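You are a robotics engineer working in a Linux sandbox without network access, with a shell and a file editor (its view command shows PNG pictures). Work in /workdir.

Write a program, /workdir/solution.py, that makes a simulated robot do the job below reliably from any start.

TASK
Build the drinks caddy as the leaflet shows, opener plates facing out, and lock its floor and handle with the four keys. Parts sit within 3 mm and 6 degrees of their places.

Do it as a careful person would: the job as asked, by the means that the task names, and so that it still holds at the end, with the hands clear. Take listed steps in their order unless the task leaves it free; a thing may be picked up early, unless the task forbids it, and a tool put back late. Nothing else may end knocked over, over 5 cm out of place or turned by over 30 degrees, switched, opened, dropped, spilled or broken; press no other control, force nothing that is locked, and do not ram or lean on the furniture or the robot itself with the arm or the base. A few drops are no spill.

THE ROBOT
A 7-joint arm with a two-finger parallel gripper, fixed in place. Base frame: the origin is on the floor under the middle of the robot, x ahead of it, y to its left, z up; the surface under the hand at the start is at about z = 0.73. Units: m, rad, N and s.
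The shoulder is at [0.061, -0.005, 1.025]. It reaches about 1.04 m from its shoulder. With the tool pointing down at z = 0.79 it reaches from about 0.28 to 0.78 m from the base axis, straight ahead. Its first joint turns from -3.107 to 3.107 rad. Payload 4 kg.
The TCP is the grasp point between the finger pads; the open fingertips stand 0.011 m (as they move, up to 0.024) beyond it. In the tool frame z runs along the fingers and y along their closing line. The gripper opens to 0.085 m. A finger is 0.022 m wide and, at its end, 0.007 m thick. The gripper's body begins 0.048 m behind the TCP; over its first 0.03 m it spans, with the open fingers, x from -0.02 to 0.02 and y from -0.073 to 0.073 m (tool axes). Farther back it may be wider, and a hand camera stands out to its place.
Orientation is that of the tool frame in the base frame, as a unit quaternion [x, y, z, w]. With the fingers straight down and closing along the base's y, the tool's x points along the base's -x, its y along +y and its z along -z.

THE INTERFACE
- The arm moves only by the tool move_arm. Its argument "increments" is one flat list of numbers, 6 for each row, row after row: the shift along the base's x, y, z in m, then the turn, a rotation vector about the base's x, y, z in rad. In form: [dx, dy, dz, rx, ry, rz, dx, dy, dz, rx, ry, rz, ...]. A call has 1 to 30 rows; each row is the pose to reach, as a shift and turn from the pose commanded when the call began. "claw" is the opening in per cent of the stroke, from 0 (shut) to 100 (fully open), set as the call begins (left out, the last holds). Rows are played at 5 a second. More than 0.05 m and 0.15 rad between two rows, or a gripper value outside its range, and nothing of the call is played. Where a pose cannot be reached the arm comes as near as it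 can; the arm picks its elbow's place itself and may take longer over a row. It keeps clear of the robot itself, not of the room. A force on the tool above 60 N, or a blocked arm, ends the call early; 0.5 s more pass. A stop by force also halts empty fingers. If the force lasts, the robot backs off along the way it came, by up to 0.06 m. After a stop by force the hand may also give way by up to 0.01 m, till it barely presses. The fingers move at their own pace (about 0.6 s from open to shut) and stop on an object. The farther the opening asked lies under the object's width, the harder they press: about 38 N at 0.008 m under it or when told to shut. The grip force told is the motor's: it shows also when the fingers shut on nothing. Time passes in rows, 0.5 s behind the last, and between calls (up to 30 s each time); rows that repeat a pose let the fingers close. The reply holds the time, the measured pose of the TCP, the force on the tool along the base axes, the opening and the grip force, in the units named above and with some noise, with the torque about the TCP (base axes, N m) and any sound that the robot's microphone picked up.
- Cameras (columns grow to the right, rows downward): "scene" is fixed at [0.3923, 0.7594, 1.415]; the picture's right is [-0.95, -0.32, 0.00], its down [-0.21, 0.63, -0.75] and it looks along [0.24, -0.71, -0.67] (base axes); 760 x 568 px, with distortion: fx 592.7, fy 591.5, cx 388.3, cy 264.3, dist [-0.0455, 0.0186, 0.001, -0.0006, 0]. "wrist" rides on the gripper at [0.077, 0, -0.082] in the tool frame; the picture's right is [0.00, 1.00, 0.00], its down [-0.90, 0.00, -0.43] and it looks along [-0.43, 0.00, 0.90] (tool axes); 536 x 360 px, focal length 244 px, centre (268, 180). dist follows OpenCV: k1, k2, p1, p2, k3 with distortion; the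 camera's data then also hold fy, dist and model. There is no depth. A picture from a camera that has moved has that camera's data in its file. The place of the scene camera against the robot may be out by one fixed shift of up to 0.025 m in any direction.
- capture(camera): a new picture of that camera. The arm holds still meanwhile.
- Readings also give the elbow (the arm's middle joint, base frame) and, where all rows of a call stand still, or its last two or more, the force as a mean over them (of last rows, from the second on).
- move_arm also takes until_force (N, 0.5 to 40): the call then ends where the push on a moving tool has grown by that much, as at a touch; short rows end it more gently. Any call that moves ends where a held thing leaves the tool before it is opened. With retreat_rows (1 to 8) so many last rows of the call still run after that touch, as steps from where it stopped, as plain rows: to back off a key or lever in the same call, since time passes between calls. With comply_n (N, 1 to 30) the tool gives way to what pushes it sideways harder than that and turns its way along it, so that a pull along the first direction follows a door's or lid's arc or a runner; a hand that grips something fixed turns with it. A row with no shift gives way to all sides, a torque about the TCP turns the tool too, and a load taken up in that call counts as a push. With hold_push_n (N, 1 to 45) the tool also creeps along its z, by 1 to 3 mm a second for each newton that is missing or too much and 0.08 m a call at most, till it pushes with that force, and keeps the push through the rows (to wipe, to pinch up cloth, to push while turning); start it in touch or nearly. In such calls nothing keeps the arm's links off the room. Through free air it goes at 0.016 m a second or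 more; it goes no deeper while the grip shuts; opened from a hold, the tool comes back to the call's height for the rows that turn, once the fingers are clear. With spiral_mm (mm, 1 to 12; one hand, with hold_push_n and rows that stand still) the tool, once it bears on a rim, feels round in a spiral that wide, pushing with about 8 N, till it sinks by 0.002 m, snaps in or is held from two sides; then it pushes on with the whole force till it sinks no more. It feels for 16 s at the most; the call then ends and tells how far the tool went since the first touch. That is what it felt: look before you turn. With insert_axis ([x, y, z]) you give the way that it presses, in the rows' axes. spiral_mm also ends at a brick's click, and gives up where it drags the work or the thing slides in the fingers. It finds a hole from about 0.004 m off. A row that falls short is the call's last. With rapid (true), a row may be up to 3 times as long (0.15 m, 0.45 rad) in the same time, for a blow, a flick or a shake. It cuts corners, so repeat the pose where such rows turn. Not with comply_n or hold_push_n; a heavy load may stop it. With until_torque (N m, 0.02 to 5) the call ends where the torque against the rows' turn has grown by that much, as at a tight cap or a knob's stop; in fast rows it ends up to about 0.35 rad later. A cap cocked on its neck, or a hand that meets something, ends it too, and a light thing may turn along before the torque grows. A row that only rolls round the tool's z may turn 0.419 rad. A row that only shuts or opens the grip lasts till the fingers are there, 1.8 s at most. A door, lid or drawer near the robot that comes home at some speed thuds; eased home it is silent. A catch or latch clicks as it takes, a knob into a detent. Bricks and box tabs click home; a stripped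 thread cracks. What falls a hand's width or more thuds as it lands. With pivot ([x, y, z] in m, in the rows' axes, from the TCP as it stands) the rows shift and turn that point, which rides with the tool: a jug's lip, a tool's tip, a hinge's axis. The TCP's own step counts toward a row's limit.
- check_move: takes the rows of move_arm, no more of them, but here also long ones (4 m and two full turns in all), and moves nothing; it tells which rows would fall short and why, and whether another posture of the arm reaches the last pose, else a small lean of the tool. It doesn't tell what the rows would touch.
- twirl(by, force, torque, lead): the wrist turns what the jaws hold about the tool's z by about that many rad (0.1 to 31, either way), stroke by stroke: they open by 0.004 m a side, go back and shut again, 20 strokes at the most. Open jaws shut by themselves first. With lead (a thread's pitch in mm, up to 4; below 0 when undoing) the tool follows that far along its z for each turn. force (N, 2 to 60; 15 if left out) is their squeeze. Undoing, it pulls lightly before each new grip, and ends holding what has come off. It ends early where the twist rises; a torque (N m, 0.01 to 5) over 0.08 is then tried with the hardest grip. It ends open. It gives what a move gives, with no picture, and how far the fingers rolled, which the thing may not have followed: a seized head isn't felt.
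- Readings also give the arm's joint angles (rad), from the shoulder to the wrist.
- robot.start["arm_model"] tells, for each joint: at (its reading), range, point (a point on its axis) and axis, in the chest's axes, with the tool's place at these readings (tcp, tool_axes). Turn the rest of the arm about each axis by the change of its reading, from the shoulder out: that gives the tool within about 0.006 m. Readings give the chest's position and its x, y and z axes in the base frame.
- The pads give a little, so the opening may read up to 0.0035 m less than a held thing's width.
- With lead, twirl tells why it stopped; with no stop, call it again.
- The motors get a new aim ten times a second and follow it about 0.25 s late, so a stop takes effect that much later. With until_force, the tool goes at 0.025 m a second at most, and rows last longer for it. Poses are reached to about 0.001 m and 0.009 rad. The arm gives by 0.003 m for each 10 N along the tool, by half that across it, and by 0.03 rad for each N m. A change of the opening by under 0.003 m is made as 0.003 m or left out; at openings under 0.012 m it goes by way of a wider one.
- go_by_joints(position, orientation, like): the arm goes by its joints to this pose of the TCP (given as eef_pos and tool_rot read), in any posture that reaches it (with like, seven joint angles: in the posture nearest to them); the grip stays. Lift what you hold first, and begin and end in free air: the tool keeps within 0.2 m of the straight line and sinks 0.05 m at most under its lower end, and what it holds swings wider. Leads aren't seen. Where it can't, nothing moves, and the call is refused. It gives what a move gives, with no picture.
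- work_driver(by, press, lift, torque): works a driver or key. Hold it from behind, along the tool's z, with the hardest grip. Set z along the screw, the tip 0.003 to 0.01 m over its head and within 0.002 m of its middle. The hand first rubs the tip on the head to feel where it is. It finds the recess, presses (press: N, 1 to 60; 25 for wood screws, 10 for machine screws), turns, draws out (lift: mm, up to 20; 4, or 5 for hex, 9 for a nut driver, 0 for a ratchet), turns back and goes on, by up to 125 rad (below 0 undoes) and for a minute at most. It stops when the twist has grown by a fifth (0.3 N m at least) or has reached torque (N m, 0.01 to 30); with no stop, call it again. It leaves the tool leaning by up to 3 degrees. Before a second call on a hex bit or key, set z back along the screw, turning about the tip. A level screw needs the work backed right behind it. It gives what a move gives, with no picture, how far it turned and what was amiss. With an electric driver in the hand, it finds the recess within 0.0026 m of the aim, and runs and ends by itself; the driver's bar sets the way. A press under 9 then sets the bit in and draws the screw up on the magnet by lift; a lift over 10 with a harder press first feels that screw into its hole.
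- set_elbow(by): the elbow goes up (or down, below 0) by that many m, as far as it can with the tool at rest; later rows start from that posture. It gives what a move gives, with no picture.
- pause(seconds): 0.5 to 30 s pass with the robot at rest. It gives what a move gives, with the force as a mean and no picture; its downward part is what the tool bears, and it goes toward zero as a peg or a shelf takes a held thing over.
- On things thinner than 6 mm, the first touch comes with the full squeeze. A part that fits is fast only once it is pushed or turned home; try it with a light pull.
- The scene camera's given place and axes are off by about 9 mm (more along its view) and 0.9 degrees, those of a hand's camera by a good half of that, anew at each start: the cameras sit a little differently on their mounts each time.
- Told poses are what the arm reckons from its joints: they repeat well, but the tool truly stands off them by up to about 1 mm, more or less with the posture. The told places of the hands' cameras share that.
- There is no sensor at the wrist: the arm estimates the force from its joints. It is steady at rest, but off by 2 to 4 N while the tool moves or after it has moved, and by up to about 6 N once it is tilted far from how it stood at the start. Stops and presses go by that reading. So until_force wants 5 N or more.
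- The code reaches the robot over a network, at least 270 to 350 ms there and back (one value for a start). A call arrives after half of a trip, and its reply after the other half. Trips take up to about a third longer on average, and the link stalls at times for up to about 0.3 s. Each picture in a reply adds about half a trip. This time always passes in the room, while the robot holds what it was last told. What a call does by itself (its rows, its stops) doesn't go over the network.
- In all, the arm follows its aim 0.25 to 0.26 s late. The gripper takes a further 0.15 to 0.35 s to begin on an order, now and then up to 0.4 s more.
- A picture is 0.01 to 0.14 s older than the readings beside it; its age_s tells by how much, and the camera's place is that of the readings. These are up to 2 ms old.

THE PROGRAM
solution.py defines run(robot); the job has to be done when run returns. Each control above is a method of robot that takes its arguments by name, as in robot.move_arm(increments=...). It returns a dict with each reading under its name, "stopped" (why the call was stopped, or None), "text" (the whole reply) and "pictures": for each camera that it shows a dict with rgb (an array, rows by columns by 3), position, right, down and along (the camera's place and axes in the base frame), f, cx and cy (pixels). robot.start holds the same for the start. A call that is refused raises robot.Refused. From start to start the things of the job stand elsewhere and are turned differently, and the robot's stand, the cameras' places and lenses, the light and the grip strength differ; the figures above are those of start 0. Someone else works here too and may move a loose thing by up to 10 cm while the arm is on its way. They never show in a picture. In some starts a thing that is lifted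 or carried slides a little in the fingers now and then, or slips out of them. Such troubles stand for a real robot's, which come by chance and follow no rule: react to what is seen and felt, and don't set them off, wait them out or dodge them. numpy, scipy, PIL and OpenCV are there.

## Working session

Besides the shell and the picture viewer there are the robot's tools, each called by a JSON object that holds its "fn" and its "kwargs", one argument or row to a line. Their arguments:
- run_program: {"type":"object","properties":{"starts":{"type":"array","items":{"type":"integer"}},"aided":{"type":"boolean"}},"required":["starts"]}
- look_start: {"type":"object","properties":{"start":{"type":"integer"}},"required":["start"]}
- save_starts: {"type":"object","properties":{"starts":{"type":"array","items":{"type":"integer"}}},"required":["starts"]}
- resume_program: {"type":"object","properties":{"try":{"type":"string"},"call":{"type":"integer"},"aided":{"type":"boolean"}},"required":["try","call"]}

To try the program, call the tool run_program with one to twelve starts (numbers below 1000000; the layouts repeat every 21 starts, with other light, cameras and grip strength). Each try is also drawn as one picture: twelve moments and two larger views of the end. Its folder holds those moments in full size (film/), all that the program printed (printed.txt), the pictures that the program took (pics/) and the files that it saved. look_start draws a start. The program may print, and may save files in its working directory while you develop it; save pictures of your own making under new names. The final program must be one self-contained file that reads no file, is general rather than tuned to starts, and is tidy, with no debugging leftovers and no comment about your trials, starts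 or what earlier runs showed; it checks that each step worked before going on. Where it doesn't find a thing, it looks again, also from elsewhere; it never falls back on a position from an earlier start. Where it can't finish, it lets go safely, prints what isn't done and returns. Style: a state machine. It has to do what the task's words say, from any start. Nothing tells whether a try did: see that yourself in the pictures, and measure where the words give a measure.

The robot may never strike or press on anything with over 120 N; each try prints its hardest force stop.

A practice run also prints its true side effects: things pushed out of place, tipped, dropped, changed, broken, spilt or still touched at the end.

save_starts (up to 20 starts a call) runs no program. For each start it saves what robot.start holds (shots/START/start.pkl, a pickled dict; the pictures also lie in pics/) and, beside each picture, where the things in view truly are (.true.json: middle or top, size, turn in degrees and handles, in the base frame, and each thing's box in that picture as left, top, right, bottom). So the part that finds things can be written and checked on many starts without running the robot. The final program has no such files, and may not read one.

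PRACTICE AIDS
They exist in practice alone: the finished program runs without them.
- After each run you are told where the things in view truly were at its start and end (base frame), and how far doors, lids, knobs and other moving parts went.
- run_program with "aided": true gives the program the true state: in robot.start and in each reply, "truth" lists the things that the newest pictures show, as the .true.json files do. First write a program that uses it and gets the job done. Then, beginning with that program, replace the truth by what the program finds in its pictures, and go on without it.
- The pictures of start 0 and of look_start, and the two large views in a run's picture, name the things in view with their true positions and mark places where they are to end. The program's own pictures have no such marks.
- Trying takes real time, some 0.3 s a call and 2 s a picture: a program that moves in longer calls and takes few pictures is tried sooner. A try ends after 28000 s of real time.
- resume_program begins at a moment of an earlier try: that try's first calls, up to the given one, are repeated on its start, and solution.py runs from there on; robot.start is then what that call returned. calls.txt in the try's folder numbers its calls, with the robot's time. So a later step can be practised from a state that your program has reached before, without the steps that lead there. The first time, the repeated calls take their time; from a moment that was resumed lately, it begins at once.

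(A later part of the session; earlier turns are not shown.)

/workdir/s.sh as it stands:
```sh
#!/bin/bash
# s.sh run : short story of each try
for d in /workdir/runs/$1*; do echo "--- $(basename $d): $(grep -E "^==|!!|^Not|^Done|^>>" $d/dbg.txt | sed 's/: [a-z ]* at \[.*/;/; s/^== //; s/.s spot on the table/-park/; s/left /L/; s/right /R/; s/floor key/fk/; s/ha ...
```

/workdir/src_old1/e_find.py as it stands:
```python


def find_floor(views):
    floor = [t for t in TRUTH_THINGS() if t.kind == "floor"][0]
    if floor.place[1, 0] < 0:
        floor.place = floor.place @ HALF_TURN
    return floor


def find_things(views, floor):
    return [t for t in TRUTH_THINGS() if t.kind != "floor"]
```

```bash
cd /workdir; cat src/c_arm.py; cat src/e_find.py
```

```text
# ---------------------------------------------------------------- reach and free space

SHOULDER = np.array([0.061, 0.0, 1.025])
UPPER_ARM, FOREARM, WRIST, STRETCH = 0.4207, 0.3144, 0.3095, 0.727
DOWN = np.diag([1.0, -1.0, -1.0])


class Trouble(Exception):
    """A step did not go as planned."""


def raised(place, height):
    return shift(z=height) @ place


def wrist_offset(tool):
    return tool[:3, 3] - WRIST * tool[:3, 2] - SHOULDER


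def attitude(tool):
    """The tool's lean from straight down, the bearing of the wrist, and the camera's bearing from that."""
    axis = np.cross([0, 0, -1], tool[:3, 2])
    lean = axis * np.arccos(np.clip(-tool[2, 2], -1, 1)) / max(np.linalg.norm(axis), 1e-9)
    offset = wrist_offset(tool)
    bearing = np.arctan2(offset[1], offset[0])
    return lean, bearing, wrap(heading(turn(-lean) @ tool[:3, :3]) - bearing)


def reach_margin(tool):
    """How far a pose lies inside what the arm reaches with its elbow up, in millimetres or degrees."""
    offset = wrist_offset(tool)
    span = np.linalg.norm(offset)
    margin = min(STRETCH - span, span - 0.26) / MM
    if margin < 0:
        return margin
    along = offset / span
    up = np.array([0, 0, 1]) - along[2] * along
    foot = (UPPER_ARM ** 2 - FOREARM ** 2 + span ** 2) / (2 * span)
    elbow = foot * along + np.sqrt(UPPER_ARM ** 2 - foot ** 2) * up / np.linalg.norm(up)
    bend = np.arccos((offset - elbow) @ tool[:3, 2] / FOREARM) / DEG
    return min(margin, 116 - bend, 155 - abs(attitude(tool)[2]) / DEG)


def drawn_in(tool):
    """The same pose, moved level toward the robot if that is needed to reach it."""
    offset = wrist_offset(tool)
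    level = np.linalg.norm(offset[:2])
    excess = max(level - np.sqrt(max((STRETCH - 0.008) ** 2 - offset[2] ** 2, 0.01)), 0)
    return pose(np.r_[-offset[:2] * excess / level, 0]) @ tool


def glide(a, b, length, angle):
    """Poses on the straight line from a to b; the camera never swings past the robot's side."""
    (lean_a, *twist_a), (lean_b, *twist_b) = attitude(a), attitude(b)
    start = np.r_[a[:3, 3], lean_a, sum(twist_a)]
    change = np.r_[b[:3, 3], lean_b, sum(twist_b)] - start
    count = int(np.ceil(max(np.linalg.norm(change[:3]) / length, np.linalg.norm(change[3:]) / angle, 1)))
    steps = start + change * np.arange(1, count + 1)[:, None] / count
    return [pose(s[:3], turn(s[3:6]) @ turn([0, 0, s[6]]) @ DOWN) for s in steps]


@lru_cache(maxsize=None)
def bare_hand(opening):
    return Solids([Thing("hand", np.eye(4), hand_shape(opening))])


class Space:
    """Things to keep clear of. The table and the `close` ones are placed so surely that the hand may come nearer."""

    FAR, TRUST = 15.0, 4.0

    def __init__(self, things, close=()):
        self.far = Solids([t for t in things if t not in close])
        self.close = Solids(close)

    def gap(self, body, place):
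        height = (np.min(body.cloud @ place[2, :3]) + place[2, 3] - TABLE) / MM
        return min(self.far.gap(body, place, self.FAR * MM) / MM,
                   self.close.gap(body, place, self.FAR * MM) / MM + self.TRUST,
                   np.interp(height, (-100, 0, 1.2, 10, 20), (-100, 0, 10, 12, 20)))

    def sweep(self, body, places, least=-np.inf):
        """The smallest gap (mm) of a body on straight lines through some places."""
        smallest = self.gap(body, places[0])
        for a, b in zip(places, places[1:]):
            for place in between(a, b, 0.012, 0.08):
                if smallest < least:
                    return smallest
                smallest = min(smallest, self.gap(body, place))
        return smallest

    def route(self, bodies, start, end, sag=0):
        """The corners of a clear way from `start` to `end`: up, across and down if that can be.

        The way across leaves room for a held part to slide down by `sag` millimetres."""
        def gap(tool):
            return min(self.gap(body, tool) for body in bodies)

        def clear(a, b, need=12.0):
            return all(reach_margin(p) > -1 and gap(p) >= need for p in glide(a, b, 0.012, 0.08)[::-1])

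        leaving, arriving = (min(gap(p) - 0.7, 6.0) for p in (start, end))
        if np.linalg.norm(start[:2, 3] - end[:2, 3]) < 0.03 and clear(start, end, min(leaving, arriving)):
            return [start, end]
        for slack in sorted({sag, 0}, reverse=True):
            for level in max(start[2, 3], end[2, 3]) + np.arange(0, 0.4, 0.02):
                up, over = (drawn_in(raised(p, (level - p[2, 3]) / MM)) for p in (start, end))
                if (clear(end, over, arriving) and clear(start, up, leaving) and clear(up, over)
                        and (not slack or clear(raised(up, -slack), raised(over, -slack), 3))):
                    return [up, over, end]

        chance = np.random.default_rng(0)
        trees = [[[start]], [[end]]]
        for round_ in range(1500):
            side = round_ % 2
            path = trees[side][chance.integers(len(trees[side]))]
            step = chance.normal((0, 0, 0.04, 0, 0, 0), (0.05, 0.05, 0.04, 0.1, 0.1, 0.2)) * chance.uniform(0.3, 1.5)
            node = stepped(path[-1], step)
            if gap(node) < 12 or not clear(path[-1], node, 12.0 if len(path) > 1 else (leaving, arriving)[side]):
                continue
            trees[side].append(path + [node])
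            for other in sorted(trees[1 - side][1:], key=lambda p: len(p) * 40 + apart(p[-1], node)[0])[:2]:
                if clear(node, other[-1]):
                    corners = path + [node] + other[::-1]
                    return (corners[::-1] if side else corners)[1:]
        raise Trouble("no clear way for the arm")


# ---------------------------------------------------------------- the arm

class Arm:
    """`tool` is the measured pose and `aim` the commanded one, which is reckoned along."""

    def __init__(self, robot):
        self.robot, self.lens = robot, Lens()
        self._note(robot.start)
        self.aim = self.tool

    def _note(self, reply):
        self.tool = pose(reply["eef_pos"], Rotation.from_quat(reply["tool_rot"]).as_matrix())
        self.opening = reply["gripper_width"] / MM
        self.force = np.array(reply["contact_force"])
        self.stopped = reply["stopped"]

    def play(self, poses, **options):
        """Goes through the poses; returns False if something stopped the tool."""
        resting = self.force
        for first in range(0, len(poses), 30):
            batch = poses[first:first + 30]
            rows = np.concatenate([step_between(self.aim, p) for p in batch])
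            self._note(self.robot.move_arm(increments=rows.tolist(), **options))
            distance, angle = apart(self.tool, batch[-1])
            guarded = "until_force" in options
            pressing = np.linalg.norm(self.force - resting) > options.get("until_force", 15) or (guarded and distance > 6)
            if self.stopped or (not pressing and (distance > 10 or angle > 3)):
                self.aim = self.tool
                return False
            self.aim = stepped(batch[-1], (0.3 if distance < 2 else 0) * step_between(batch[-1], self.tool))
            if pressing and guarded:
                return False
        return True

    def move(self, target, pace=0.04):
        if not self.play(glide(self.aim, target, pace, 0.13)):
            raise Trouble(f"the arm did not get to its pose ({self.stopped})")

    def travel(self, target, pace):
        """A move; high above the table, an arm that has wound itself up gets there by its joints."""
        if self.play(glide(self.aim, target, pace, 0.13)):
            return
        if min(self.tool[2, 3], target[2, 3]) < 1.02 or np.linalg.norm(self.force) > 15:
            raise Trouble(f"the arm did not get to its pose ({self.stopped})")
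        self.swing_to(target)

    def shifted(self, vector):
        return pose(vector) @ self.aim

    def settle(self, target, point=(0, 0, 0)):
        """Brings a point of the tool's frame exactly to where it lies at the target pose."""
        distance, angle = apart(self.tool, target)
        if distance > 5 or angle > 0.5:
            self.move(target, 0.02)
        goal = apply(target, point) - self.tool[:3, :3] @ point
        if np.linalg.norm(goal - self.tool[:3, 3]) > 0.4 * MM:
            self.move(self.shifted(goal - self.aim[:3, 3]))

    def feel(self, direction, marks, paces, force):
        """Goes slowly past marks (mm) along a direction; returns True if the tool met something."""
        distances = [0.0]
        for mark, pace in zip(marks, paces):
            count = int(np.ceil(abs(mark - distances[-1]) / pace))
            distances += list(np.linspace(distances[-1], mark, count + 1)[1:])
        return not self.play([self.shifted(np.multiply(direction, d * MM)) for d in distances[1:]], until_force=force)

    def set_opening(self, opening):
        self._note(self.robot.move_arm(increments=[0.0] * 6, claw=float(np.clip(100 * opening / FULL_OPENING, 0, 100))))

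    def swing_to(self, target):
        """Goes by the joints into the elbow-up posture at a pose."""
        _, bearing, twist = attitude(target)
        self._note(self.robot.go_by_joints(
            position=target[:3, 3].tolist(), orientation=Rotation.from_matrix(target[:3, :3]).as_quat().tolist(),
            like=[float(bearing), 0.6, 0.0, 1.3, 0.0, 1.1, float(twist)]))
        self.aim = self.tool

    def look(self, held=()):
        view = View(self.robot.capture(camera="wrist")["pictures"]["wrist"], self.opening, self.lens, held)
        self.tool = view.tool
        return view


# ---------------------------------------------------------------- finding things

CELL = 2 * MM
CORNER, CELLS = np.array([0.2, -0.55]), (420, 660)
STOCK = {"leaflet": 1, "rack": 2, "end": 2, "side": 2, "cross divider": 1, "short divider": 1, "handle": 1, "key block": 1, "key": 4}
FIXTURES = ("leaflet", "rack", "key block")
SURE = 0.55


def ramp(value, low, high):
    return np.clip((value - low) / (high - low), 0, 1)


def tones(rgb):
    """Warmth (red against blue), ruddiness (red and blue against green) and brightness of colours."""
    return np.log(rgb + 6) @ np.array([[1, 1, 1 / 3], [0, -2, 1 / 3], [-1, 1, 1 / 3]], np.float32)


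def silhouette(view, clouds, grow):
    """The pixels that some convex clouds of points cover, and those within `grow` of them."""
    mask = np.zeros(view.rgb.shape[:2], np.uint8)
    for points in clouds:
        points = points[apply(inv(view.camera), points)[:, 2] > 4 * MM]
        if len(points) > 2:
            cv2.fillConvexPoly(mask, cv2.convexHull(np.rint(view.project(points)).astype(np.int32)), 1)
    return cv2.dilate(mask, np.ones((2 * grow + 1,) * 2, np.uint8)) > 0


@lru_cache(maxsize=None)
def stencil(kind, rest, height, yaw):
    """Weights that favour a thing's section at some height, and an empty ring around it."""
    solids = Solids([Thing(kind, spin(z=yaw) @ RESTS[kind][rest])])
    half = int(np.abs(solids.cloud[:, :2]).max() / CELL) + 9
    grid = np.mgrid[-half:half + 1, -half:half + 1].transpose(1, 2, 0) * CELL
    points = np.dstack([grid, np.full(grid.shape[:2], height)])
    outside = np.min([(points @ planes[:, :3].T - planes[:, 3]).max(2) for planes in solids.planes], 0) / MM
    inner = ramp(outside, 0.5, -1.5) * (outside > -25)
    ring = ramp(cv2.distanceTransform((outside > 0).astype(np.uint8), cv2.DIST_L2, 5), 1, 2.5) * (outside < 12)
    return (inner / inner.sum() - ring / ring.sum()).astype(np.float32)


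class Survey:
    """Pictures from several places. A thing's section at some height must have its colour in all of them."""

    def __init__(self, views, things=()):
        self.views = views
        self.clear = [~silhouette(view, view.blinds.points, 7) for view in views]
        colours = [tones(view.rgb) for view in views]
        solids, points = Solids(things), np.mgrid[0.36:0.7:0.01, -0.15:0.45:0.01, TABLE:TABLE:1j].reshape(3, -1).T
        ground = np.vstack([view.read(view.project(points)[None], colour)[0][view.sees(points, solids)]
                            for view, colour in zip(views, colours)])
        table = np.median(ground, 0)
        for width in (0.15, 0.08, 0.04, 0.03):
            table = np.median(ground[np.abs(ground - table)[:, :2].max(1) < width], 0)
        self.tones = [colour - table.astype(np.float32) for colour in colours]

    def likeness(self, kind):
        """For each picture, how well each pixel's colour suits a kind of thing."""
        maps = []
        for view, tone in zip(self.views, self.tones):
            warmth, ruddiness, brightness = np.moveaxis(tone, 2, 0)
            warm, pale = ramp(warmth, 0.07, 0.2), np.maximum(ramp(brightness, 0.22, 0.34), ramp(view.rgb[..., 1], 228, 244))
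            if kind == "table":
                maps.append(ramp(np.abs(tone[..., :2]).max(2), 0.1, 0.05) * ramp(np.abs(brightness), 0.55, 0.4))
            elif kind == "leaflet":
                maps.append(np.maximum(np.maximum(pale, ramp(brightness, 0.1, 0.25) * ramp(warmth, 0.02, 0.07)), warm / 2))
            elif kind in ("key", "cross divider"):
                maps.append(warm * ramp(ruddiness, -0.07, -0.01) * (1 - pale))
            else:
                maps.append(np.maximum(warm, pale))
        return maps

    def open_pixels(self, things):
        clouds = Solids(things).points
        return [clear & ~silhouette(view, clouds, 2) for view, clear in zip(self.views, self.clear)]

    def layers(self, images, height):
        """The pictures laid on a level plane; what they do not show is NaN."""
        corners = np.array([(0, 0), (0, 100), (100, 100), (100, 0)], np.float32) + 200
        points = np.c_[CORNER + corners[:, ::-1] * CELL, np.full(4, TABLE + height)]
        out = []
        for view, image in zip(self.views, images):
            local = apply(inv(view.camera), points)
            focal = view.focal * view.lens.zoom
            plane = np.linalg.lstsq(np.c_[corners, np.ones(4)], np.c_[local[:, :2] * focal + local[:, 2:] * view.centre, local[:, 2]], rcond=None)[0].T
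            layer = cv2.warpPerspective(image, plane, CELLS[::-1], flags=cv2.INTER_LINEAR | cv2.WARP_INVERSE_MAP, borderValue=np.nan)
            rows, columns = np.ogrid[:CELLS[0], :CELLS[1]]
            out.append(np.where(plane[2, 0] * columns + plane[2, 1] * rows + plane[2, 2] > 0.02, layer, np.nan))
        return np.array(out)

    def candidates(self, kind, rest, known, count, base=0.0):
        """The best places for a thing, each with the share of its section that the pictures bear out."""
        images = [np.where(free, like, np.nan).astype(np.float32) for like, free in zip(self.likeness(kind), self.open_pixels(known))]
        top = apply(RESTS[kind][rest], body(kind).cloud)[:, 2].max()
        heights = np.array([0.35, 0.85] if top > 0.03 else [0.75]) * top
        hulls = []
        for height in heights:
            layers = self.layers(images, base + height)
            seen = np.isfinite(layers).sum(0)
            hulls.append((np.where(seen, np.fmin.reduce(layers), 0) * np.minimum(0.5 + 0.2 * seen, 1)).astype(np.float32))
        yaws = np.arange(0, 360 if rest else 180, 15 if kind == "key" else 5)
        scores = np.array([sum(cv2.filter2D(hull, -1, stencil(kind, rest, height, yaw)) for hull, height in zip(hulls, heights))
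                           for yaw in yaws]) / len(heights)
        best, found = scores.max(0), []
        for _ in range(count):
            cell = np.unravel_index(best.argmax(), best.shape)
            place = on_table(*(CORNER + np.array(cell) * CELL), yaws[scores[:, cell[0], cell[1]].argmax()] * DEG)
            found.append((best[cell], pose((0, 0, base)) @ place @ RESTS[kind][rest]))
            cv2.circle(best, (int(cell[1]), int(cell[0])), 8, -1.0, -1)
        return found

    def outline(self, group, seeds, known):
        """The place, near one of some seeds, at which a tall group of things covers the most pixels of its colour."""
        gains = [cv2.resize((free * np.interp(like, (0, 0.5, 1), (-2, 0, 1))).astype(np.float32), None, fx=1 / 3, fy=1 / 3, interpolation=cv2.INTER_AREA)
                 for like, free in zip(self.likeness(group[0].kind), self.open_pixels(known))]
        corners = [points[ConvexHull(points).vertices] for points in Solids(group).points]
        cloud, cuts = np.vstack(corners), np.cumsum([len(c) for c in corners])[:-1]

        def gain(place):
            total, points = 0.0, apply(place, cloud)
            for view, image in zip(self.views, gains):
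                mask = np.zeros(image.shape, np.uint8)
                for pixels in np.split(np.clip((view.project(points) - 1) * 16 / 3, -1e5, 1e5).astype(np.int32), cuts):
                    cv2.fillConvexPoly(mask, cv2.convexHull(pixels), 1, shift=4)
                total += np.vdot(image, mask)
            return total

        def climb(place, sizes):
            best = gain(place)
            for size in sizes:
                for step in [shift(size), shift(-size), shift(0, size), shift(0, -size), spin(z=size / 2), spin(z=-size / 2)]:
                    while (value := gain(place @ step)) > best:
                        best, place = value, place @ step
            return best, place

        tries = [climb(seed, (24, 12, 12)) for seed in sorted(seeds, key=gain)[-6:]]
        return climb(max(tries, key=lambda t: t[0])[1], (6, 6, 3, 3, 1.5))[1]

    def agreement(self, thing, others):
        """How much better a thing's colour fills its outline than the ring around that."""
        sums = np.array([[1.4, 2.0], [0.0, 2.0]])
        clouds = Solids([thing]).points
        for view, like, free in zip(self.views, self.likeness(thing.kind), self.open_pixels(self.rivals(thing.kind, others))):
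            inner = silhouette(view, clouds, 0) & free
            ring = silhouette(view, clouds, 5) & ~silhouette(view, clouds, 2) & free
            sums += [[like[part].sum(), part.sum()] for part in (inner, ring)]
        return sums[0, 0] / sums[0, 1] - sums[1, 0] / sums[1, 1]

    @staticmethod
    def rivals(kind, things):
        """The things whose colour could be taken for that of a kind."""
        return [t for t in things if kind != "key" or t.kind not in ("floor", "handle")]

    def rate(self, thing, others, yaws=(0,)):
        """Fits a thing where it rests; returns how sure it is, from 0 to 1."""
        fit = fit_on_table(self.views, [thing], others, [(0, 0, 0, 0, 0, yaw) for yaw in yaws])
        fit.adopt()
        return (fit.score + self.agreement(thing, others)) / 2

    def tone_at(self, points, others):
        """The median tone at some points, in the pictures that show them."""
        solids = Solids(others)
        seen = [view.read(view.project(points)[None], tone)[0][view.sees(points, solids)] for view, tone in zip(self.views, self.tones)]
        return np.median(np.vstack(seen + [np.array([[0.6, -0.1, 0.0]])]), 0)

    def find_part(self, kind, known):
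        """A part in a rack, in any pose on the table, or on top of something flat."""
        rivals, best = self.rivals(kind, known), (0.0, None)
        slot = RACK_SLOTS.get(kind.split()[-1])
        places = [(0.0, t.place @ slot) for t in known if t.kind == "rack" and slot is not None]
        for base in (0, 24 * MM):
            for rest in range(len(RESTS[kind])):
                places += [(0.04 * (rest > 0), p) for score, p in self.candidates(kind, rest, rivals, 2, base) if score > 0.35]
            for doubt, place in places:
                thing = Thing(kind, place)
                rating = self.rate(thing, known, (0, -14, 14) if kind == "key" else (0,)) - doubt
                print("      try", kind, round(rating, 2), place[:3, 3], place[2, :3])
                best = max(best, (rating, thing), key=lambda b: b[0])
            if best[0] > SURE:
                return [best[1]]
            places = []
        return []

    def find_leaflet(self, known):
        seeds = [on_table(x, y, 0) for x in np.arange(0.5, 1, 0.05) for y in np.arange(-0.3, 0.61, 0.1)]
        leaflet = Thing("leaflet", np.eye(4))
        leaflet.place = self.outline([leaflet], seeds, known)
        return [leaflet] if self.rate(leaflet, known) > SURE - 0.15 else []

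    def find_rack(self, known):
        """A full rack; its divider is told by colour, and the end's outer face by the grey opener plate."""
        seeds = [levelled(p) @ spin(z=yaw) @ shift(52) for _, p in self.candidates("end", 0, known, 5, 8 * MM) for yaw in range(0, 360, 30)]
        group = [Thing(kind, RACK_SLOTS[kind.split()[-1]]) for kind in ("end", "side", "short divider")] + [Thing("rack", np.eye(4))]
        place = self.outline(group, seeds, known)
        group = [Thing(t.kind, place @ t.place) for t in group]
        fit = fit_on_table(self.views, group, known)
        fit.adopt()
        end, _, divider, _ = group
        face = np.mgrid[0:0:1j, -55:56:10, 30:45:7].reshape(3, -1).T * MM
        if self.tone_at(apply(divider.place, face), known + group[:2])[1] > 0.08:
            group[2] = Thing("cross divider", divider.place)
        plate = np.mgrid[11.5:11.5:1j, -12:13:4, 120:147:4].reshape(3, -1).T * MM
        outer, inner = (self.tone_at(apply(end.place @ flip, plate), known + group)[0] for flip in (np.eye(4), HALF_TURN))
        print("      plate", round(outer, 2), round(inner, 2))
        if inner < min(outer, 0.6) - 0.25:
            end.place = end.place @ HALF_TURN
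        return group if fit.score > SURE else []

    def find_caddy(self, built, known):
        """Moves the caddy's parts to where the pictures show them; returns whether they do."""
        if fit_on_table(self.views, built, known).score < SURE:
            if len(built) == 1:
                place = self.candidates("floor", 0, known, 1)[0][1]
                place = min((place, place @ HALF_TURN), key=lambda p: apart(p, built[0].place)[1])
            else:
                seeds = [built[0].place @ shift(x, y) for x in range(-100, 101, 25) for y in range(-100, 101, 25)]
                place = self.outline([Thing(t.kind, inv(built[0].place) @ t.place) for t in built], seeds, known)
            move = place @ inv(built[0].place)
        else:
            move = np.eye(4)
        fit = fit_on_table(self.views, [Thing(t.kind, move @ t.place) for t in built], known)
        fit.adopt()
        if fit.score > SURE:
            for thing, moved in zip(built, fit.things):
                thing.place = moved.place
        return fit.score > SURE

    def ground(self, things):
        """The table top between and just around the things on it, as far as the pictures show nothing else there."""
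        images = [np.where(free, like, np.nan).astype(np.float32)
                  for like, free in zip(self.likeness("table"), self.open_pixels(things))]
        layers = self.layers(images, 0.0)
        grey = (np.nansum(layers, 0) >= 0.5 * np.isfinite(layers).sum(0)).astype(np.uint8)
        points = Solids(things).cloud
        near, far = (next(t.place[0, 3] for t in things if t.kind == kind) for kind in ("key block", "leaflet"))
        return Ground(cv2.erode(cv2.medianBlur(grey, 9), np.ones((11, 11), np.uint8)),
                      (near - 0.052, points[:, 1].min() - 0.04), (far, points[:, 1].max() + 0.04))


class Ground:
    """Where things may be put down."""

    def __init__(self, cells, low, high):
        self.cells, self.low, self.high = cells, np.maximum(low, CORNER), np.minimum(high, CORNER + np.subtract(CELLS, 1) * CELL)
        self.spots = np.mgrid[low[0]:high[0]:0.02, low[1]:high[1]:0.02].reshape(2, -1).T

    def bare(self, kind, place):
        points = apply(place, body(kind).cloud)[:, :2]
        inside = (points > self.low).all() and (points < self.high).all()
        return inside and self.cells[tuple(np.rint((points - CORNER) / CELL).astype(int).T)].all()


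def find_floor(views):
    """The floor, with its x toward the robot's left."""
    score, place = Survey(views).candidates("floor", 0, [], 1)[0]
    if score < 0.74:
        raise Trouble("the floor is not to be seen")
    return Thing("floor", place)


def take_stock(bench, views, held):
    """Sees that each loose thing is in its place and searches for those that are not; returns the things found anew."""
    survey = Survey(views, bench.others(*held))
    loose = [t for t in bench.things if t not in bench.built + held]
    if not survey.find_caddy(bench.built, [t for t in loose if t.kind in FIXTURES]):
        raise Trouble("the caddy is not to be seen")
    known = list(bench.built)
    for thing in loose:
        fit = fit_on_table(views, [thing], bench.others(thing, *held))
        if fit.score > 0.72:
            fit.adopt()
        elif thing.kind not in FIXTURES:
            continue
        known.append(thing)
    before, missing = len(known), []
    for kind, count in STOCK.items():
        while sum(t.kind == kind for t in known + held) < count:
            finder = {"leaflet": survey.find_leaflet, "rack": survey.find_rack}.get(kind, partial(survey.find_part, kind))
            found = finder(known)
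            if not found:
                missing.append(kind)
                break
            known += found
    bench.things = known + held
    if missing:
        raise Trouble(f"the {missing[0]} is not to be seen")
    bench.ground = bench.ground or survey.ground(known)
    return known[before:]
```

{"fn": "run_program", "kwargs": {
  "starts": [138,139,140,141,142,143,144,145,147,148]
}}

```text
start 138: the program ran to its end; ended at 845 s after 427 calls; force stops 0; side effects: none; picture: runs/024_start138/film.png
truly, at the start (base frame, m): caddy floor middle [0.613, 0.12, 0.742], turned -90.0 degrees; caddy end middle [0.62, 0.322, 0.844], turned 95.0 degrees; caddy side middle [0.615, 0.378, 0.774], turned -85.0 degrees; cross divider middle [0.61, 0.43, 0.762], turned -85.0 degrees; caddy end middle [0.573, -0.065, 0.844], turned -126.0 degrees; caddy side middle [0.541, -0.111, 0.774], turned -126.0 degrees; short divider middle [0.51, -0.153, 0.762], turned -126.0 degrees; caddy handle middle [0.747, 0.114, 0.739], turned -91.0 degrees; tusk key middle [0.442, 0.253, 0.751], turned -37.0 degrees; tusk key middle [0.602, 0.262, 0.751], turned 138.0 degrees; tusk key middle [0.506, 0.03, 0.751], turned 12.0 degrees; tusk key middle [0.507, 0.293, 0.751], turned 166.0 degrees; board rack middle [0.543, -0.107, 0.743], turned -126.0 degrees; polishing cloth middle [0.58, -0.48, 0.751], its own corners [[0.493, -0.446, 0.739], [0.539, -0.489, 0.732], [0.542, -0.533, 0.755], [0.703, -0.393, 0.731]], 28% lying open; oil bottle middle [0.758, -0.43, 0.767], turned -90.0 degrees; key block middle [0.468, 0.12, 0.742], turned -90.0 degrees
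truly, at the end (base frame, m): caddy floor middle [0.617, 0.133, 0.742], turned -90.0 degrees; caddy end middle [0.618, 0.211, 0.836], turned 90.0 degrees; caddy side middle [0.689, 0.134, 0.79], turned 0.0 degrees; cross divider middle [0.617, 0.134, 0.802], turned -90.0 degrees; caddy end middle [0.616, 0.056, 0.836], turned -90.0 degrees; caddy side middle [0.545, 0.135, 0.79], turned 0.0 degrees; short divider middle [0.617, 0.134, 0.802], turned 0.0 degrees; caddy handle middle [0.617, 0.133, 0.911], turned -90.0 degrees; tusk key middle [0.617, 0.226, 0.753], turned -90.0 degrees; tusk key middle [0.617, 0.226, 0.919], turned 89.0 degrees; tusk key middle [0.616, 0.04, 0.919], turned -91.0 degrees; end rack middle [0.615, 0.374, 0.743], turned -85.0 degrees; key block middle [0.468, 0.12, 0.742], turned -90.0 degrees
Done: the caddy is built and locked.

start 139: the program ran to its end; ended at 820 s after 393 calls; force stops 0; side effects: none; picture: runs/024_start139/film.png
truly, at the start (base frame, m): caddy floor middle [0.574, 0.062, 0.742], turned -95.0 degrees; caddy end middle [0.587, 0.237, 0.844], turned 97.0 degrees; caddy side middle [0.579, 0.293, 0.774], turned -83.0 degrees; cross divider middle [0.573, 0.344, 0.762], turned -83.0 degrees; caddy end middle [0.661, -0.186, 0.844], turned -103.0 degrees; caddy side middle [0.648, -0.24, 0.774], turned -103.0 degrees; short divider middle [0.637, -0.291, 0.762], turned -103.0 degrees; caddy handle middle [0.703, 0.032, 0.739], turned -87.0 degrees; tusk key middle [0.455, -0.136, 0.751], turned 150.0 degrees; tusk key middle [0.547, -0.114, 0.751], turned 33.0 degrees; tusk key middle [0.386, 0.195, 0.751], turned -123.0 degrees; tusk key middle [0.425, 0.262, 0.751], turned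 34.0 degrees; key block middle [0.418, 0.07, 0.742], turned -90.0 degrees; end rack middle [0.58, 0.289, 0.743], turned -83.0 degrees
truly, at the end (base frame, m): caddy floor middle [0.581, 0.06, 0.742], turned -96.0 degrees; caddy end middle [0.589, 0.138, 0.836], turned 84.0 degrees; caddy side middle [0.653, 0.055, 0.79], turned -6.0 degrees; cross divider middle [0.582, 0.062, 0.802], turned -95.0 degrees; caddy end middle [0.574, -0.017, 0.836], turned -96.0 degrees; caddy side middle [0.51, 0.069, 0.79], turned -6.0 degrees; short divider middle [0.582, 0.062, 0.802], turned -5.0 degrees; caddy handle middle [0.582, 0.06, 0.911], turned 84.0 degrees; tusk key middle [0.571, -0.032, 0.753], turned 84.0 degrees; tusk key middle [0.573, -0.032, 0.919], turned 84.0 degrees; tusk key middle [0.591, 0.153, 0.919], turned -96.0 degrees; tusk key middle [0.59, 0.153, 0.753], turned 84.0 degrees; end rack middle [0.58, 0.289, 0.743], turned -83.0 degrees; key block middle [0.418, 0.07, 0.742], turned -90.0 degrees; caddy leaflet middle [0.879, 0.066, 0.863], turned -85.0 degrees
Done: the caddy is built and locked.

start 140: the program ran to its end; ended at 751 s after 364 calls; force stops 0; side effects: none; picture: runs/024_start140/film.png
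truly, at the start (base frame, m): caddy floor middle [0.545, 0.233, 0.742], turned 85.0 degrees; caddy end middle [0.571, 0.424, 0.844], turned 105.0 degrees; caddy side middle [0.556, 0.478, 0.774], turned -75.0 degrees; cross divider middle [0.542, 0.528, 0.762], turned -75.0 degrees; caddy end middle [0.549, -0.092, 0.844], turned -94.0 degrees; caddy side middle [0.546, -0.148, 0.774], turned -94.0 degrees; short divider middle [0.542, -0.2, 0.762], turned -94.0 degrees; caddy handle middle [0.675, 0.085, 0.739], turned -93.0 degrees; tusk key middle [0.423, 0.503, 0.751], turned -101.0 degrees; tusk key middle [0.361, 0.16, 0.751], turned 21.0 degrees; tusk key middle [0.42, -0.126, 0.751], turned -112.0 degrees; tusk key middle [0.405, 0.455, 0.751], turned -73.0 degrees; key block middle [0.418, 0.17, 0.742], turned -90.0 degrees; board rack middle [0.546, -0.144, 0.743], turned -94.0 degrees
truly, at the end (base frame, m): caddy floor middle [0.545, 0.23, 0.742], turned 84.0 degrees; caddy end middle [0.553, 0.308, 0.836], turned 84.0 degrees; caddy side middle [0.617, 0.224, 0.79], turned -6.0 degrees; cross divider middle [0.546, 0.232, 0.802], turned 84.0 degrees; caddy end middle [0.537, 0.153, 0.836], turned -96.0 degrees; caddy side middle [0.474, 0.239, 0.79], turned -6.0 degrees; short divider middle [0.545, 0.232, 0.802], turned -6.0 degrees; caddy handle middle [0.545, 0.231, 0.911], turned -96.0 degrees; tusk key middle [0.535, 0.139, 0.919], turned 85.0 degrees; tusk key middle [0.554, 0.323, 0.919], turned 84.0 degrees; tusk key middle [0.555, 0.323, 0.753], turned 84.0 degrees; tusk key middle [0.536, 0.138, 0.753], turned -96.0 degrees; end rack middle [0.557, 0.474, 0.743], turned -75.0 degrees; key block middle [0.418, 0.17, 0.742], turned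 -90.0 degrees; caddy leaflet middle [0.863, 0.211, 0.863], turned -84.0 degrees
Done: the caddy is built and locked.

start 141: the program ran to its end; ended at 897 s after 446 calls; force stops 0; side effects: none; picture: runs/024_start141/film.png
truly, at the start (base frame, m): caddy floor middle [0.56, 0.316, 0.742], turned -89.0 degrees; caddy end middle [0.512, 0.513, 0.844], turned 110.0 degrees; caddy side middle [0.494, 0.566, 0.774], turned -70.0 degrees; cross divider middle [0.476, 0.615, 0.762], turned -70.0 degrees; caddy end middle [0.557, 0.039, 0.844], turned -112.0 degrees; caddy side middle [0.536, -0.013, 0.774], turned -112.0 degrees; short divider middle [0.517, -0.061, 0.762], turned -112.0 degrees; caddy handle middle [0.691, 0.248, 0.739], turned -86.0 degrees; tusk key middle [0.428, 0.105, 0.751], turned 58.0 degrees; tusk key middle [0.579, 0.131, 0.751], turned -110.0 degrees; tusk key middle [0.538, 0.172, 0.751], turned -162.0 degrees; tusk key middle [0.399, 0.384, 0.751], turned -63.0 degrees; key block middle [0.418, 0.27, 0.742], turned -90.0 degrees; end rack middle [0.495, 0.562, 0.743], turned -70.0 degrees; board rack middle [0.538, -0.009, 0.743], turned -112.0 degrees
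truly, at the end (base frame, m): caddy floor middle [0.564, 0.297, 0.742], turned -83.0 degrees; caddy end middle [0.554, 0.374, 0.836], turned 97.0 degrees; caddy side middle [0.635, 0.306, 0.79], turned -173.0 degrees; cross divider middle [0.564, 0.298, 0.802], turned -83.0 degrees; caddy end middle [0.573, 0.219, 0.836], turned -83.0 degrees; caddy side middle [0.492, 0.289, 0.79], turned 7.0 degrees; short divider middle [0.564, 0.298, 0.802], turned 7.0 degrees; caddy handle middle [0.563, 0.297, 0.911], turned -83.0 degrees; tusk key middle [0.553, 0.389, 0.753], turned 97.0 degrees; tusk key middle [0.552, 0.389, 0.919], turned -83.0 degrees; end rack middle [0.495, 0.562, 0.743], turned -70.0 degrees; key block middle [0.418, 0.27, 0.742], turned -90.0 degrees; caddy leaflet middle [0.848, 0.32, 0.863], turned -84.0 degrees
Done: the caddy is built and locked.

start 142: the program ran to its end; ended at 1983 s after 822 calls; force stops 0; side effects: none; picture: runs/024_start142/film.png
truly, at the start (base frame, m): caddy floor middle [0.52, 0.049, 0.742], turned -91.0 degrees; caddy end middle [0.591, 0.328, 0.844], turned 85.0 degrees; caddy side middle [0.596, 0.384, 0.774], turned -95.0 degrees; cross divider middle [0.601, 0.436, 0.762], turned -95.0 degrees; caddy end middle [0.576, -0.167, 0.844], turned -111.0 degrees; caddy side middle [0.556, -0.219, 0.774], turned -111.0 degrees; short divider middle [0.537, -0.268, 0.762], turned -111.0 degrees; caddy handle middle [0.637, 0.152, 0.739], turned 87.0 degrees; tusk key middle [0.413, 0.238, 0.751], turned 57.0 degrees; tusk key middle [0.452, -0.14, 0.751], turned -149.0 degrees; tusk key middle [0.397, -0.222, 0.751], turned 28.0 degrees; tusk key middle [0.413, -0.096, 0.751],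 turned -128.0 degrees; key block middle [0.368, 0.07, 0.742], turned -90.0 degrees; caddy leaflet middle [0.793, -0.022, 0.863], turned -96.0 degrees; end rack middle [0.596, 0.38, 0.743], turned -95.0 degrees; board rack middle [0.557, -0.216, 0.743], turned -111.0 degrees
truly, at the end (base frame, m): caddy floor middle [0.524, 0.267, 0.742], turned -91.0 degrees; caddy end middle [0.525, 0.35, 0.836], turned 89.0 degrees; caddy side middle [0.452, 0.268, 0.79], turned -1.0 degrees; cross divider middle [0.523, 0.265, 0.802], turned -92.0 degrees; caddy end middle [0.523, 0.188, 0.836], turned -92.0 degrees; caddy side middle [0.595, 0.263, 0.79], turned -1.0 degrees; short divider middle [0.523, 0.265, 0.802], turned -2.0 degrees; caddy handle middle [0.525, 0.233, 0.91], turned -92.0 degrees; tusk key middle [0.526, 0.36, 0.754], turned 89.0 degrees; tusk key middle [0.457, -0.164, 0.751], turned -155.0 degrees; tusk key middle [0.395, -0.103, 0.751], turned -105.0 degrees; end rack middle [0.611, 0.433, 0.743], turned -113.0 degrees; key block middle [0.368, 0.07, 0.742], turned -90.0 degrees
Not done, because the handle does not come to the middle. Still to be put in: left handle key, right handle key.

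start 143: the program ran to its end; ended at 937 s after 448 calls; force stops 0; side effects: none; picture: runs/024_start143/film.png
truly, at the start (base frame, m): caddy floor middle [0.675, 0.098, 0.742], turned -86.0 degrees; caddy end middle [0.647, 0.326, 0.844], turned 89.0 degrees; caddy side middle [0.648, 0.382, 0.774], turned -91.0 degrees; cross divider middle [0.65, 0.434, 0.762], turned -91.0 degrees; caddy end middle [0.588, -0.107, 0.844], turned -79.0 degrees; caddy side middle [0.599, -0.162, 0.774], turned -79.0 degrees; short divider middle [0.608, -0.213, 0.762], turned -79.0 degrees; caddy handle middle [0.825, 0.166, 0.739], turned -91.0 degrees; tusk key middle [0.523, 0.279, 0.751], turned -172.0 degrees; tusk key middle [0.682, -0.05, 0.751], turned -90.0 degrees; tusk key middle [0.624, 0.258, 0.751], turned 10.0 degrees; tusk key middle [0.483, 0.182, 0.751], turned 18.0 degrees; board rack middle [0.598, -0.158, 0.743], turned -79.0 degrees; key block middle [0.518, 0.12, 0.742], turned -90.0 degrees
truly, at the end (base frame, m): caddy floor middle [0.663, 0.097, 0.742], turned -87.0 degrees; caddy end middle [0.658, 0.175, 0.836], turned 93.0 degrees; caddy side middle [0.735, 0.102, 0.79], turned -177.0 degrees; cross divider middle [0.663, 0.098, 0.802], turned 93.0 degrees; caddy end middle [0.667, 0.019, 0.836], turned -87.0 degrees; caddy side middle [0.591, 0.094, 0.79], turned 3.0 degrees; short divider middle [0.663, 0.098, 0.802], turned 3.0 degrees; caddy handle middle [0.663, 0.096, 0.911], turned -87.0 degrees; tusk key middle [0.657, 0.19, 0.753], turned -87.0 degrees; tusk key middle [0.658, 0.189, 0.919], turned 93.0 degrees; tusk key middle [0.669, 0.004, 0.919], turned -86.0 degrees; end rack middle [0.648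, 0.378, 0.743], turned -91.0 degrees; key block middle [0.518, 0.12, 0.742], turned -90.0 degrees
Done: the caddy is built and locked.

start 144: the program ran to its end; ended at 1076 s after 544 calls; force stops 0; side effects: none; picture: runs/024_start144/film.png
truly, at the start (base frame, m): caddy floor middle [0.513, 0.27, 0.742], turned -90.0 degrees; caddy end middle [0.421, 0.506, 0.844], turned 66.0 degrees; caddy side middle [0.443, 0.557, 0.774], turned -114.0 degrees; cross divider middle [0.464, 0.605, 0.762], turned -114.0 degrees; caddy end middle [0.59, 0.073, 0.844], turned -102.0 degrees; caddy side middle [0.578, 0.018, 0.774], turned -102.0 degrees; short divider middle [0.567, -0.032, 0.762], turned -102.0 degrees; caddy handle middle [0.677, 0.397, 0.739], turned -96.0 degrees; tusk key middle [0.358, 0.424, 0.751], turned 10.0 degrees; tusk key middle [0.409, 0.265, 0.751], turned -10.0 degrees; tusk key middle [0.608, 0.426, 0.751], turned -156.0 degrees; tusk key middle [0.372, -0.014, 0.751], turned 70.0 degrees; key block middle [0.368, 0.27, 0.742], turned -90.0 degrees; end rack middle [0.441, 0.554, 0.743], turned -114.0 degrees
truly, at the end (base frame, m): caddy floor middle [0.512, 0.261, 0.742], turned -93.0 degrees; caddy end middle [0.516, 0.338, 0.836], turned 87.0 degrees; caddy side middle [0.44, 0.265, 0.79], turned -3.0 degrees; cross divider middle [0.513, 0.261, 0.802], turned -93.0 degrees; caddy end middle [0.508, 0.184, 0.836], turned -93.0 degrees; caddy side middle [0.584, 0.257, 0.79], turned -3.0 degrees; short divider middle [0.513, 0.261, 0.802], turned -3.0 degrees; caddy handle middle [0.51, 0.22, 0.911], turned -93.0 degrees; tusk key middle [0.517, 0.354, 0.753], turned 87.0 degrees; tusk key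 middle [0.409, 0.265, 0.751], turned -10.0 degrees; tusk key middle [0.577, 0.478, 0.751], turned -50.0 degrees; key block middle [0.368, 0.27, 0.742], turned -90.0 degrees; caddy leaflet middle [0.817, 0.19, 0.863], turned -90.0 degrees; board rack middle [0.579, 0.022, 0.743], turned -102.0 degrees; end rack middle [0.441, 0.554, 0.743], turned -114.0 degrees
Not done, because the floor is not where it was. Still to be put in: handle, left handle key, right handle key.

start 145: the program ran to its end; ended at 1373 s after 674 calls; force stops 0; side effects: none; picture: runs/024_start145/film.png
truly, at the start (base frame, m): caddy floor middle [0.522, 0.128, 0.742], turned -91.0 degrees; caddy end middle [0.451, 0.309, 0.844], turned 77.0 degrees; caddy side middle [0.463, 0.364, 0.774], turned -103.0 degrees; cross divider middle [0.475, 0.415, 0.762], turned -103.0 degrees; caddy end middle [0.601, -0.133, 0.844], turned -85.0 degrees; caddy side middle [0.606, -0.189, 0.774], turned -85.0 degrees; short divider middle [0.611, -0.241, 0.762], turned -85.0 degrees; caddy handle middle [0.648, 0.037, 0.739], turned 92.0 degrees; tusk key middle [0.573, 0.276, 0.751], turned 129.0 degrees; tusk key middle [0.475, -0.153, 0.751], turned 13.0 degrees; tusk key middle [0.56, -0.067, 0.751], turned -13.0 degrees; tusk key middle [0.482, -0.056, 0.751], turned 53.0 degrees; key block middle [0.368, 0.12, 0.742], turned -90.0 degrees; end rack middle [0.462, 0.36, 0.743], turned -103.0 degrees; caddy leaflet middle [0.802, 0.208, 0.863], turned -84.0 degrees; board rack middle [0.606, -0.185, 0.743], turned -85.0 degrees
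truly, at the end (base frame, m): caddy floor middle [0.526, 0.125, 0.742], turned -92.0 degrees; caddy end middle [0.53, 0.203, 0.836], turned 88.0 degrees; caddy side middle [0.599, 0.123, 0.79], turned -2.0 degrees; cross divider middle [0.527, 0.126, 0.802], turned -92.0 degrees; caddy end middle [0.523, 0.047, 0.836], turned -92.0 degrees; caddy side middle [0.455, 0.129, 0.79], turned -2.0 degrees; short divider middle [0.527, 0.126, 0.802], turned -2.0 degrees; caddy handle middle [0.526, 0.124, 0.911], turned 88.0 degrees; tusk key middle [0.53, 0.217, 0.919], turned 88.0 degrees; tusk key middle [0.53, 0.218, 0.753], turned 88.0 degrees; tusk key middle [0.523, 0.031, 0.919], turned -92.0 degrees; end rack middle [0.462, 0.36, 0.743], turned -103.0 degrees; key block middle [0.368, 0.12, 0.742], turned -90.0 degrees; caddy leaflet middle [0.802, 0.208, 0.863], turned -84.0 degrees
Done: the caddy is built and locked.

start 147: the program ran to its end; ended at 1065 s after 463 calls; force stops 0; side effects: none; picture: runs/024_start147/film.png
truly, at the start (base frame, m): caddy floor middle [0.659, 0.154, 0.742], turned -105.0 degrees; caddy end middle [0.59, 0.358, 0.844], turned 53.0 degrees; caddy side middle [0.623, 0.402, 0.774], turned -127.0 degrees; cross divider middle [0.655, 0.444, 0.762], turned -127.0 degrees; caddy end middle [0.674, -0.133, 0.844], turned -115.0 degrees; caddy side middle [0.65, -0.184, 0.774], turned -115.0 degrees; short divider middle [0.628, -0.231, 0.762], turned -115.0 degrees; caddy handle middle [0.804, 0.083, 0.739], turned 84.0 degrees; tusk key middle [0.539, -0.084, 0.751], turned 93.0 degrees; tusk key middle [0.518, -0.002, 0.751], turned 122.0 degrees; tusk key middle [0.727, -0.038, 0.751],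 turned -85.0 degrees; tusk key middle [0.614, -0.018, 0.751], turned 36.0 degrees; key block middle [0.518, 0.12, 0.742], turned -90.0 degrees; board rack middle [0.652, -0.18, 0.743], turned -115.0 degrees
truly, at the end (base frame, m): caddy floor middle [0.648, 0.149, 0.742], turned -92.0 degrees; caddy end middle [0.649, 0.227, 0.836], turned 88.0 degrees; caddy side middle [0.709, 0.348, 0.765], turned -119.0 degrees; cross divider middle [0.655, 0.445, 0.762], turned -127.0 degrees; caddy end middle [0.646, 0.071, 0.836], turned -92.0 degrees; caddy side middle [0.72, 0.148, 0.79], turned -1.0 degrees; short divider middle [0.628, -0.231, 0.762], turned -115.0 degrees; caddy handle middle [0.486, 0.348, 0.739], turned 90.0 degrees; tusk key middle [0.539, -0.084, 0.751], turned 93.0 degrees; tusk key middle [0.727, -0.038, 0.751], turned -85.0 degrees; tusk key middle [0.65, 0.242, 0.753], turned 88.0 degrees; end rack middle [0.621, 0.399, 0.743], turned -127.0 degrees; key block middle [0.518, 0.12, 0.742], turned -90.0 degrees; caddy leaflet middle [0.966, 0.191, 0.863], turned -92.0 degrees
Not done, because there is no way to stand the fallen side up. Still to be put in: near side, cross divider, short divider, handle's first end, handle, left handle key, right handle key.

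start 148: the program ran to its end; ended at 601 s after 223 calls; force stops 0; side effects: none; picture: runs/024_start148/film.png
truly, at the start (base frame, m): caddy floor middle [0.56, 0.07, 0.742], turned -102.0 degrees; caddy end middle [0.49, 0.378, 0.844], turned 89.0 degrees; caddy side middle [0.491, 0.434, 0.774], turned -91.0 degrees; cross divider middle [0.493, 0.486, 0.762], turned -91.0 degrees; caddy end middle [0.614, -0.125, 0.844], turned -93.0 degrees; caddy side middle [0.611, -0.181, 0.774], turned -93.0 degrees; short divider middle [0.608, -0.233, 0.762], turned -93.0 degrees; caddy handle middle [0.643, 0.368, 0.739], turned -80.0 degrees; tusk key middle [0.44, 0.31, 0.751], turned 69.0 degrees; tusk key middle [0.375, 0.329, 0.751], turned 132.0 degrees; tusk key middle [0.424, 0.031, 0.751], turned 42.0 degrees; tusk key middle [0.349, -0.051, 0.751], turned 24.0 degrees; end rack middle [0.491, 0.43, 0.743], turned -91.0 degrees; key block middle [0.368, 0.12, 0.742], turned -90.0 degrees; caddy leaflet middle [0.813, 0.157, 0.863], turned -89.0 degrees
truly, at the end (base frame, m): caddy floor middle [0.56, 0.067, 0.742], turned -104.0 degrees; caddy end middle [0.578, 0.142, 0.836], turned 76.0 degrees; caddy side middle [0.491, 0.434, 0.774], turned -91.0 degrees; cross divider middle [0.493, 0.486, 0.762], turned -91.0 degrees; caddy end middle [0.622, -0.023, 0.764], turned 87.0 degrees; caddy side middle [0.61, -0.181, 0.774], turned -93.0 degrees; short divider middle [0.608, -0.233, 0.762], turned -93.0 degrees; caddy handle middle [0.643, 0.368, 0.739], turned -80.0 degrees; tusk key middle [0.44, 0.31, 0.751], turned 69.0 degrees; tusk key middle [0.375, 0.329, 0.751], turned 132.0 degrees; tusk key middle [0.424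, 0.031, 0.751], turned 42.0 degrees; tusk key middle [0.349, -0.051, 0.751], turned 24.0 degrees; end rack middle [0.491, 0.43, 0.743], turned -91.0 degrees
Not done, because the end is not to be seen. Still to be put in: right end, left floor key, right floor key, far side, near side, cross divider, short divider, handle's first end, handle, left handle key, right handle key.
```

```bash
cd /workdir; ./s.sh 024 1500
```

```text
--- 024_start138: handle-park;  2 key-park; floor's site; Lend; Rend; Lfk; Rfk; far side; near side; cross; short; h1; handle; Lhk; Rhk; !! retry Rhk does not go in Done: caddy is built and locked. 
--- 024_start139: handle-park; key-park; Lend; Rend; Lfk; Rfk; far side; near side; cross; short; h1; handle; Lhk; hm; Rhk; Done: caddy is built and locked. 
--- 024_start140: Lend; Rend; Lfk; Rfk; far side; near side; cross; short; h1; handle; Lhk; hm; Rhk; Done: caddy is built and locked. 
--- 024_start141:  2 key-park; floor's site; Lend; Rend; Lfk; Rfk; far side; near side; cross; !! retry cross does not go in !! retry cross keeps sliding in fingers short; h1; handle; hm; Lhk; !! retry Lhk does not go in Rhk; Done: caddy is built and locked. 
--- 024_start142: handle-park; key-park; Lend; key-park; !! park : key does not meet table Rend; Lfk; Rfk; far side; near side; !! retry near side does not go in !! retry side keeps sliding in fingers !! retry near side does not go in cross; short; !! carry : arm did not get to its pose (None)  2 !! CRASH Traceback (most recent call last): !! retry short keeps sliding in fingers h1; !! carry : arm did not get to its pose (None) handle; !! enter_hole : caddy is not where it was handle;  6 hm;  5 !! gauge : handle does not come to middle Not done, because handle does not come to middle. Still to be put in: Lhk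, Rhandle key. 
--- 024_start143: handle-park;  2 key-park; floor's site; Lend; Rend; Lfk; Rfk; far side; near side; cross; short; h1; handle; hm; Lhk; key-park; Rhk; Done: caddy is built and locked. 
--- 024_start144: !! list_things : key is not to be seen key-park; Lend; Rend; Lfk; Rfk; far side; near side; cross; short; h1; handle;  4 !! retry handle does not go in !! enter_hole : caddy is not where it was handle; !! approach : floor is not where it was handle; !! approach : floor is not where it was handle; !! approach : floor is not where it was handle; !! approach : floor is not where it was handle; !! approach : floor is not where it was handle; !! approach : floor is not where it was handle; !! approach : floor is not where it was handle; !! approach : floor is not where it was handle; !! approach : floor is not where it was Not done, because floor is not where it was. Still to be put in: handle, Lhk, Rhandle key. 
--- 024_start145: handle-park; key-park; Lend; key-park; Rend; Lfk; Rfk; !! carry : arm did not get to its pose (stopped in row 9: held thing Lthe tool; commanded pose is now measured one) key-park; !! park : key does not meet table !! set_down : key does not meet table !! CRASH Traceback (most recent call last): !! leave : key is not where it was key-park; !! take : key is not in fingers  2 key-park; !! take : key is not in fingers  2 key-park; Rfk; far side; near side; cross; short; h1; handle; Lhk; hm; Rhk; !! retry Rhk does not go in Done: caddy is built and locked. 
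--- 024_start147: handle-park; key-park; floor's site; Lend; Rend; Lfk; Rfk; far side; !! carry : arm did not get to its pose (stopped in row 5: held thing Lthe tool; commanded pose is now measured one) far side; !! approach : side is not where it was far side; !! approach : side is not where it was far side; !! approach : side is not where it was far side; near side; !! approach : side is not where it was  6 !! choose : there is no way to stand fallen side up Not done, because there is no way to stand fallen side up. Still to be put in: near side, cross, short divider, h1, handle, Lhk, Rhandle key. 
--- 024_start148: Lend; Rend; !! carry : arm did not get to its pose (stopped in row 2: held thing Lthe tool; commanded pose is now measured one)  10 !! list_things : end is not to be seen Not done, because end is not to be seen. Still to be put in: Rend, Lfk, right floor key, far side, near side, cross, short divider, h1, handle, left hk, right handle key. 
```

```bash
cd /workdir; grep -A12 "CRASH" runs/024_start142/dbg.txt | head -40; grep -A12 "CRASH" runs/024_start145/dbg.txt | head -20
```

```text
!! CRASH Traceback (most recent call last):
  File "solution.py", line 2178, in g
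    try: r=f(self)
           ~^^^^^^
  File "solution.py", line 1796, in search
    self.look_over(([SURVEY] + ELSEWHERE)[self.searches % 3])
    ~~~~~~~~~~~~~~^^^^^^^^^^^^^^^^^^^^^^^^^^^^^^^^^^^^^^^^^^^
  File "solution.py", line 1613, in look_over
    self.views.append(self.look_from(overhead(x, y, height, bearing, tilt)))
                      ~~~~~~~~~~~~~~^^^^^^^^^^^^^^^^^^^^^^^^^^^^^^^^^^^^^^^
  File "solution.py", line 1606, in look_from
    self.follow(self.route(target, SURVEY_OPENING), SURVEY_OPENING)
    ~~~~~~~~~~~^^^^^^^^^^^^^^^^^^^^^^^^^^^^^^^^^^^^^^^^^^^^^^^^^^^^
--
!! CRASH Traceback (most recent call last):
  File "solution.py", line 2178, in g
    try: r=f(self)
           ~^^^^^^
  File "solution.py", line 1796, in search
    self.look_over(([SURVEY] + ELSEWHERE)[self.searches % 3])
    ~~~~~~~~~~~~~~^^^^^^^^^^^^^^^^^^^^^^^^^^^^^^^^^^^^^^^^^^^
  File "solution.py", line 1613, in look_over
    self.views.append(self.look_from(overhead(x, y, height, bearing, tilt)))
                      ~~~~~~~~~~~~~~^^^^^^^^^^^^^^^^^^^^^^^^^^^^^^^^^^^^^^^
  File "solution.py", line 1606, in look_from
    self.follow(self.route(target, SURVEY_OPENING), SURVEY_OPENING)
    ~~~~~~~~~~~^^^^^^^^^^^^^^^^^^^^^^^^^^^^^^^^^^^^^^^^^^^^^^^^^^^^
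!! CRASH Traceback (most recent call last):
  File "solution.py", line 2178, in g
    try: r=f(self)
           ~^^^^^^
  File "solution.py", line 1796, in search
    self.look_over(([SURVEY] + ELSEWHERE)[self.searches % 3])
    ~~~~~~~~~~~~~~^^^^^^^^^^^^^^^^^^^^^^^^^^^^^^^^^^^^^^^^^^^
  File "solution.py", line 1613, in look_over
    self.views.append(self.look_from(overhead(x, y, height, bearing, tilt)))
                      ~~~~~~~~~~~~~~^^^^^^^^^^^^^^^^^^^^^^^^^^^^^^^^^^^^^^^
  File "solution.py", line 1606, in look_from
    self.follow(self.route(target, SURVEY_OPENING), SURVEY_OPENING)
    ~~~~~~~~~~~^^^^^^^^^^^^^^^^^^^^^^^^^^^^^^^^^^^^^^^^^^^^^^^^^^^^
```

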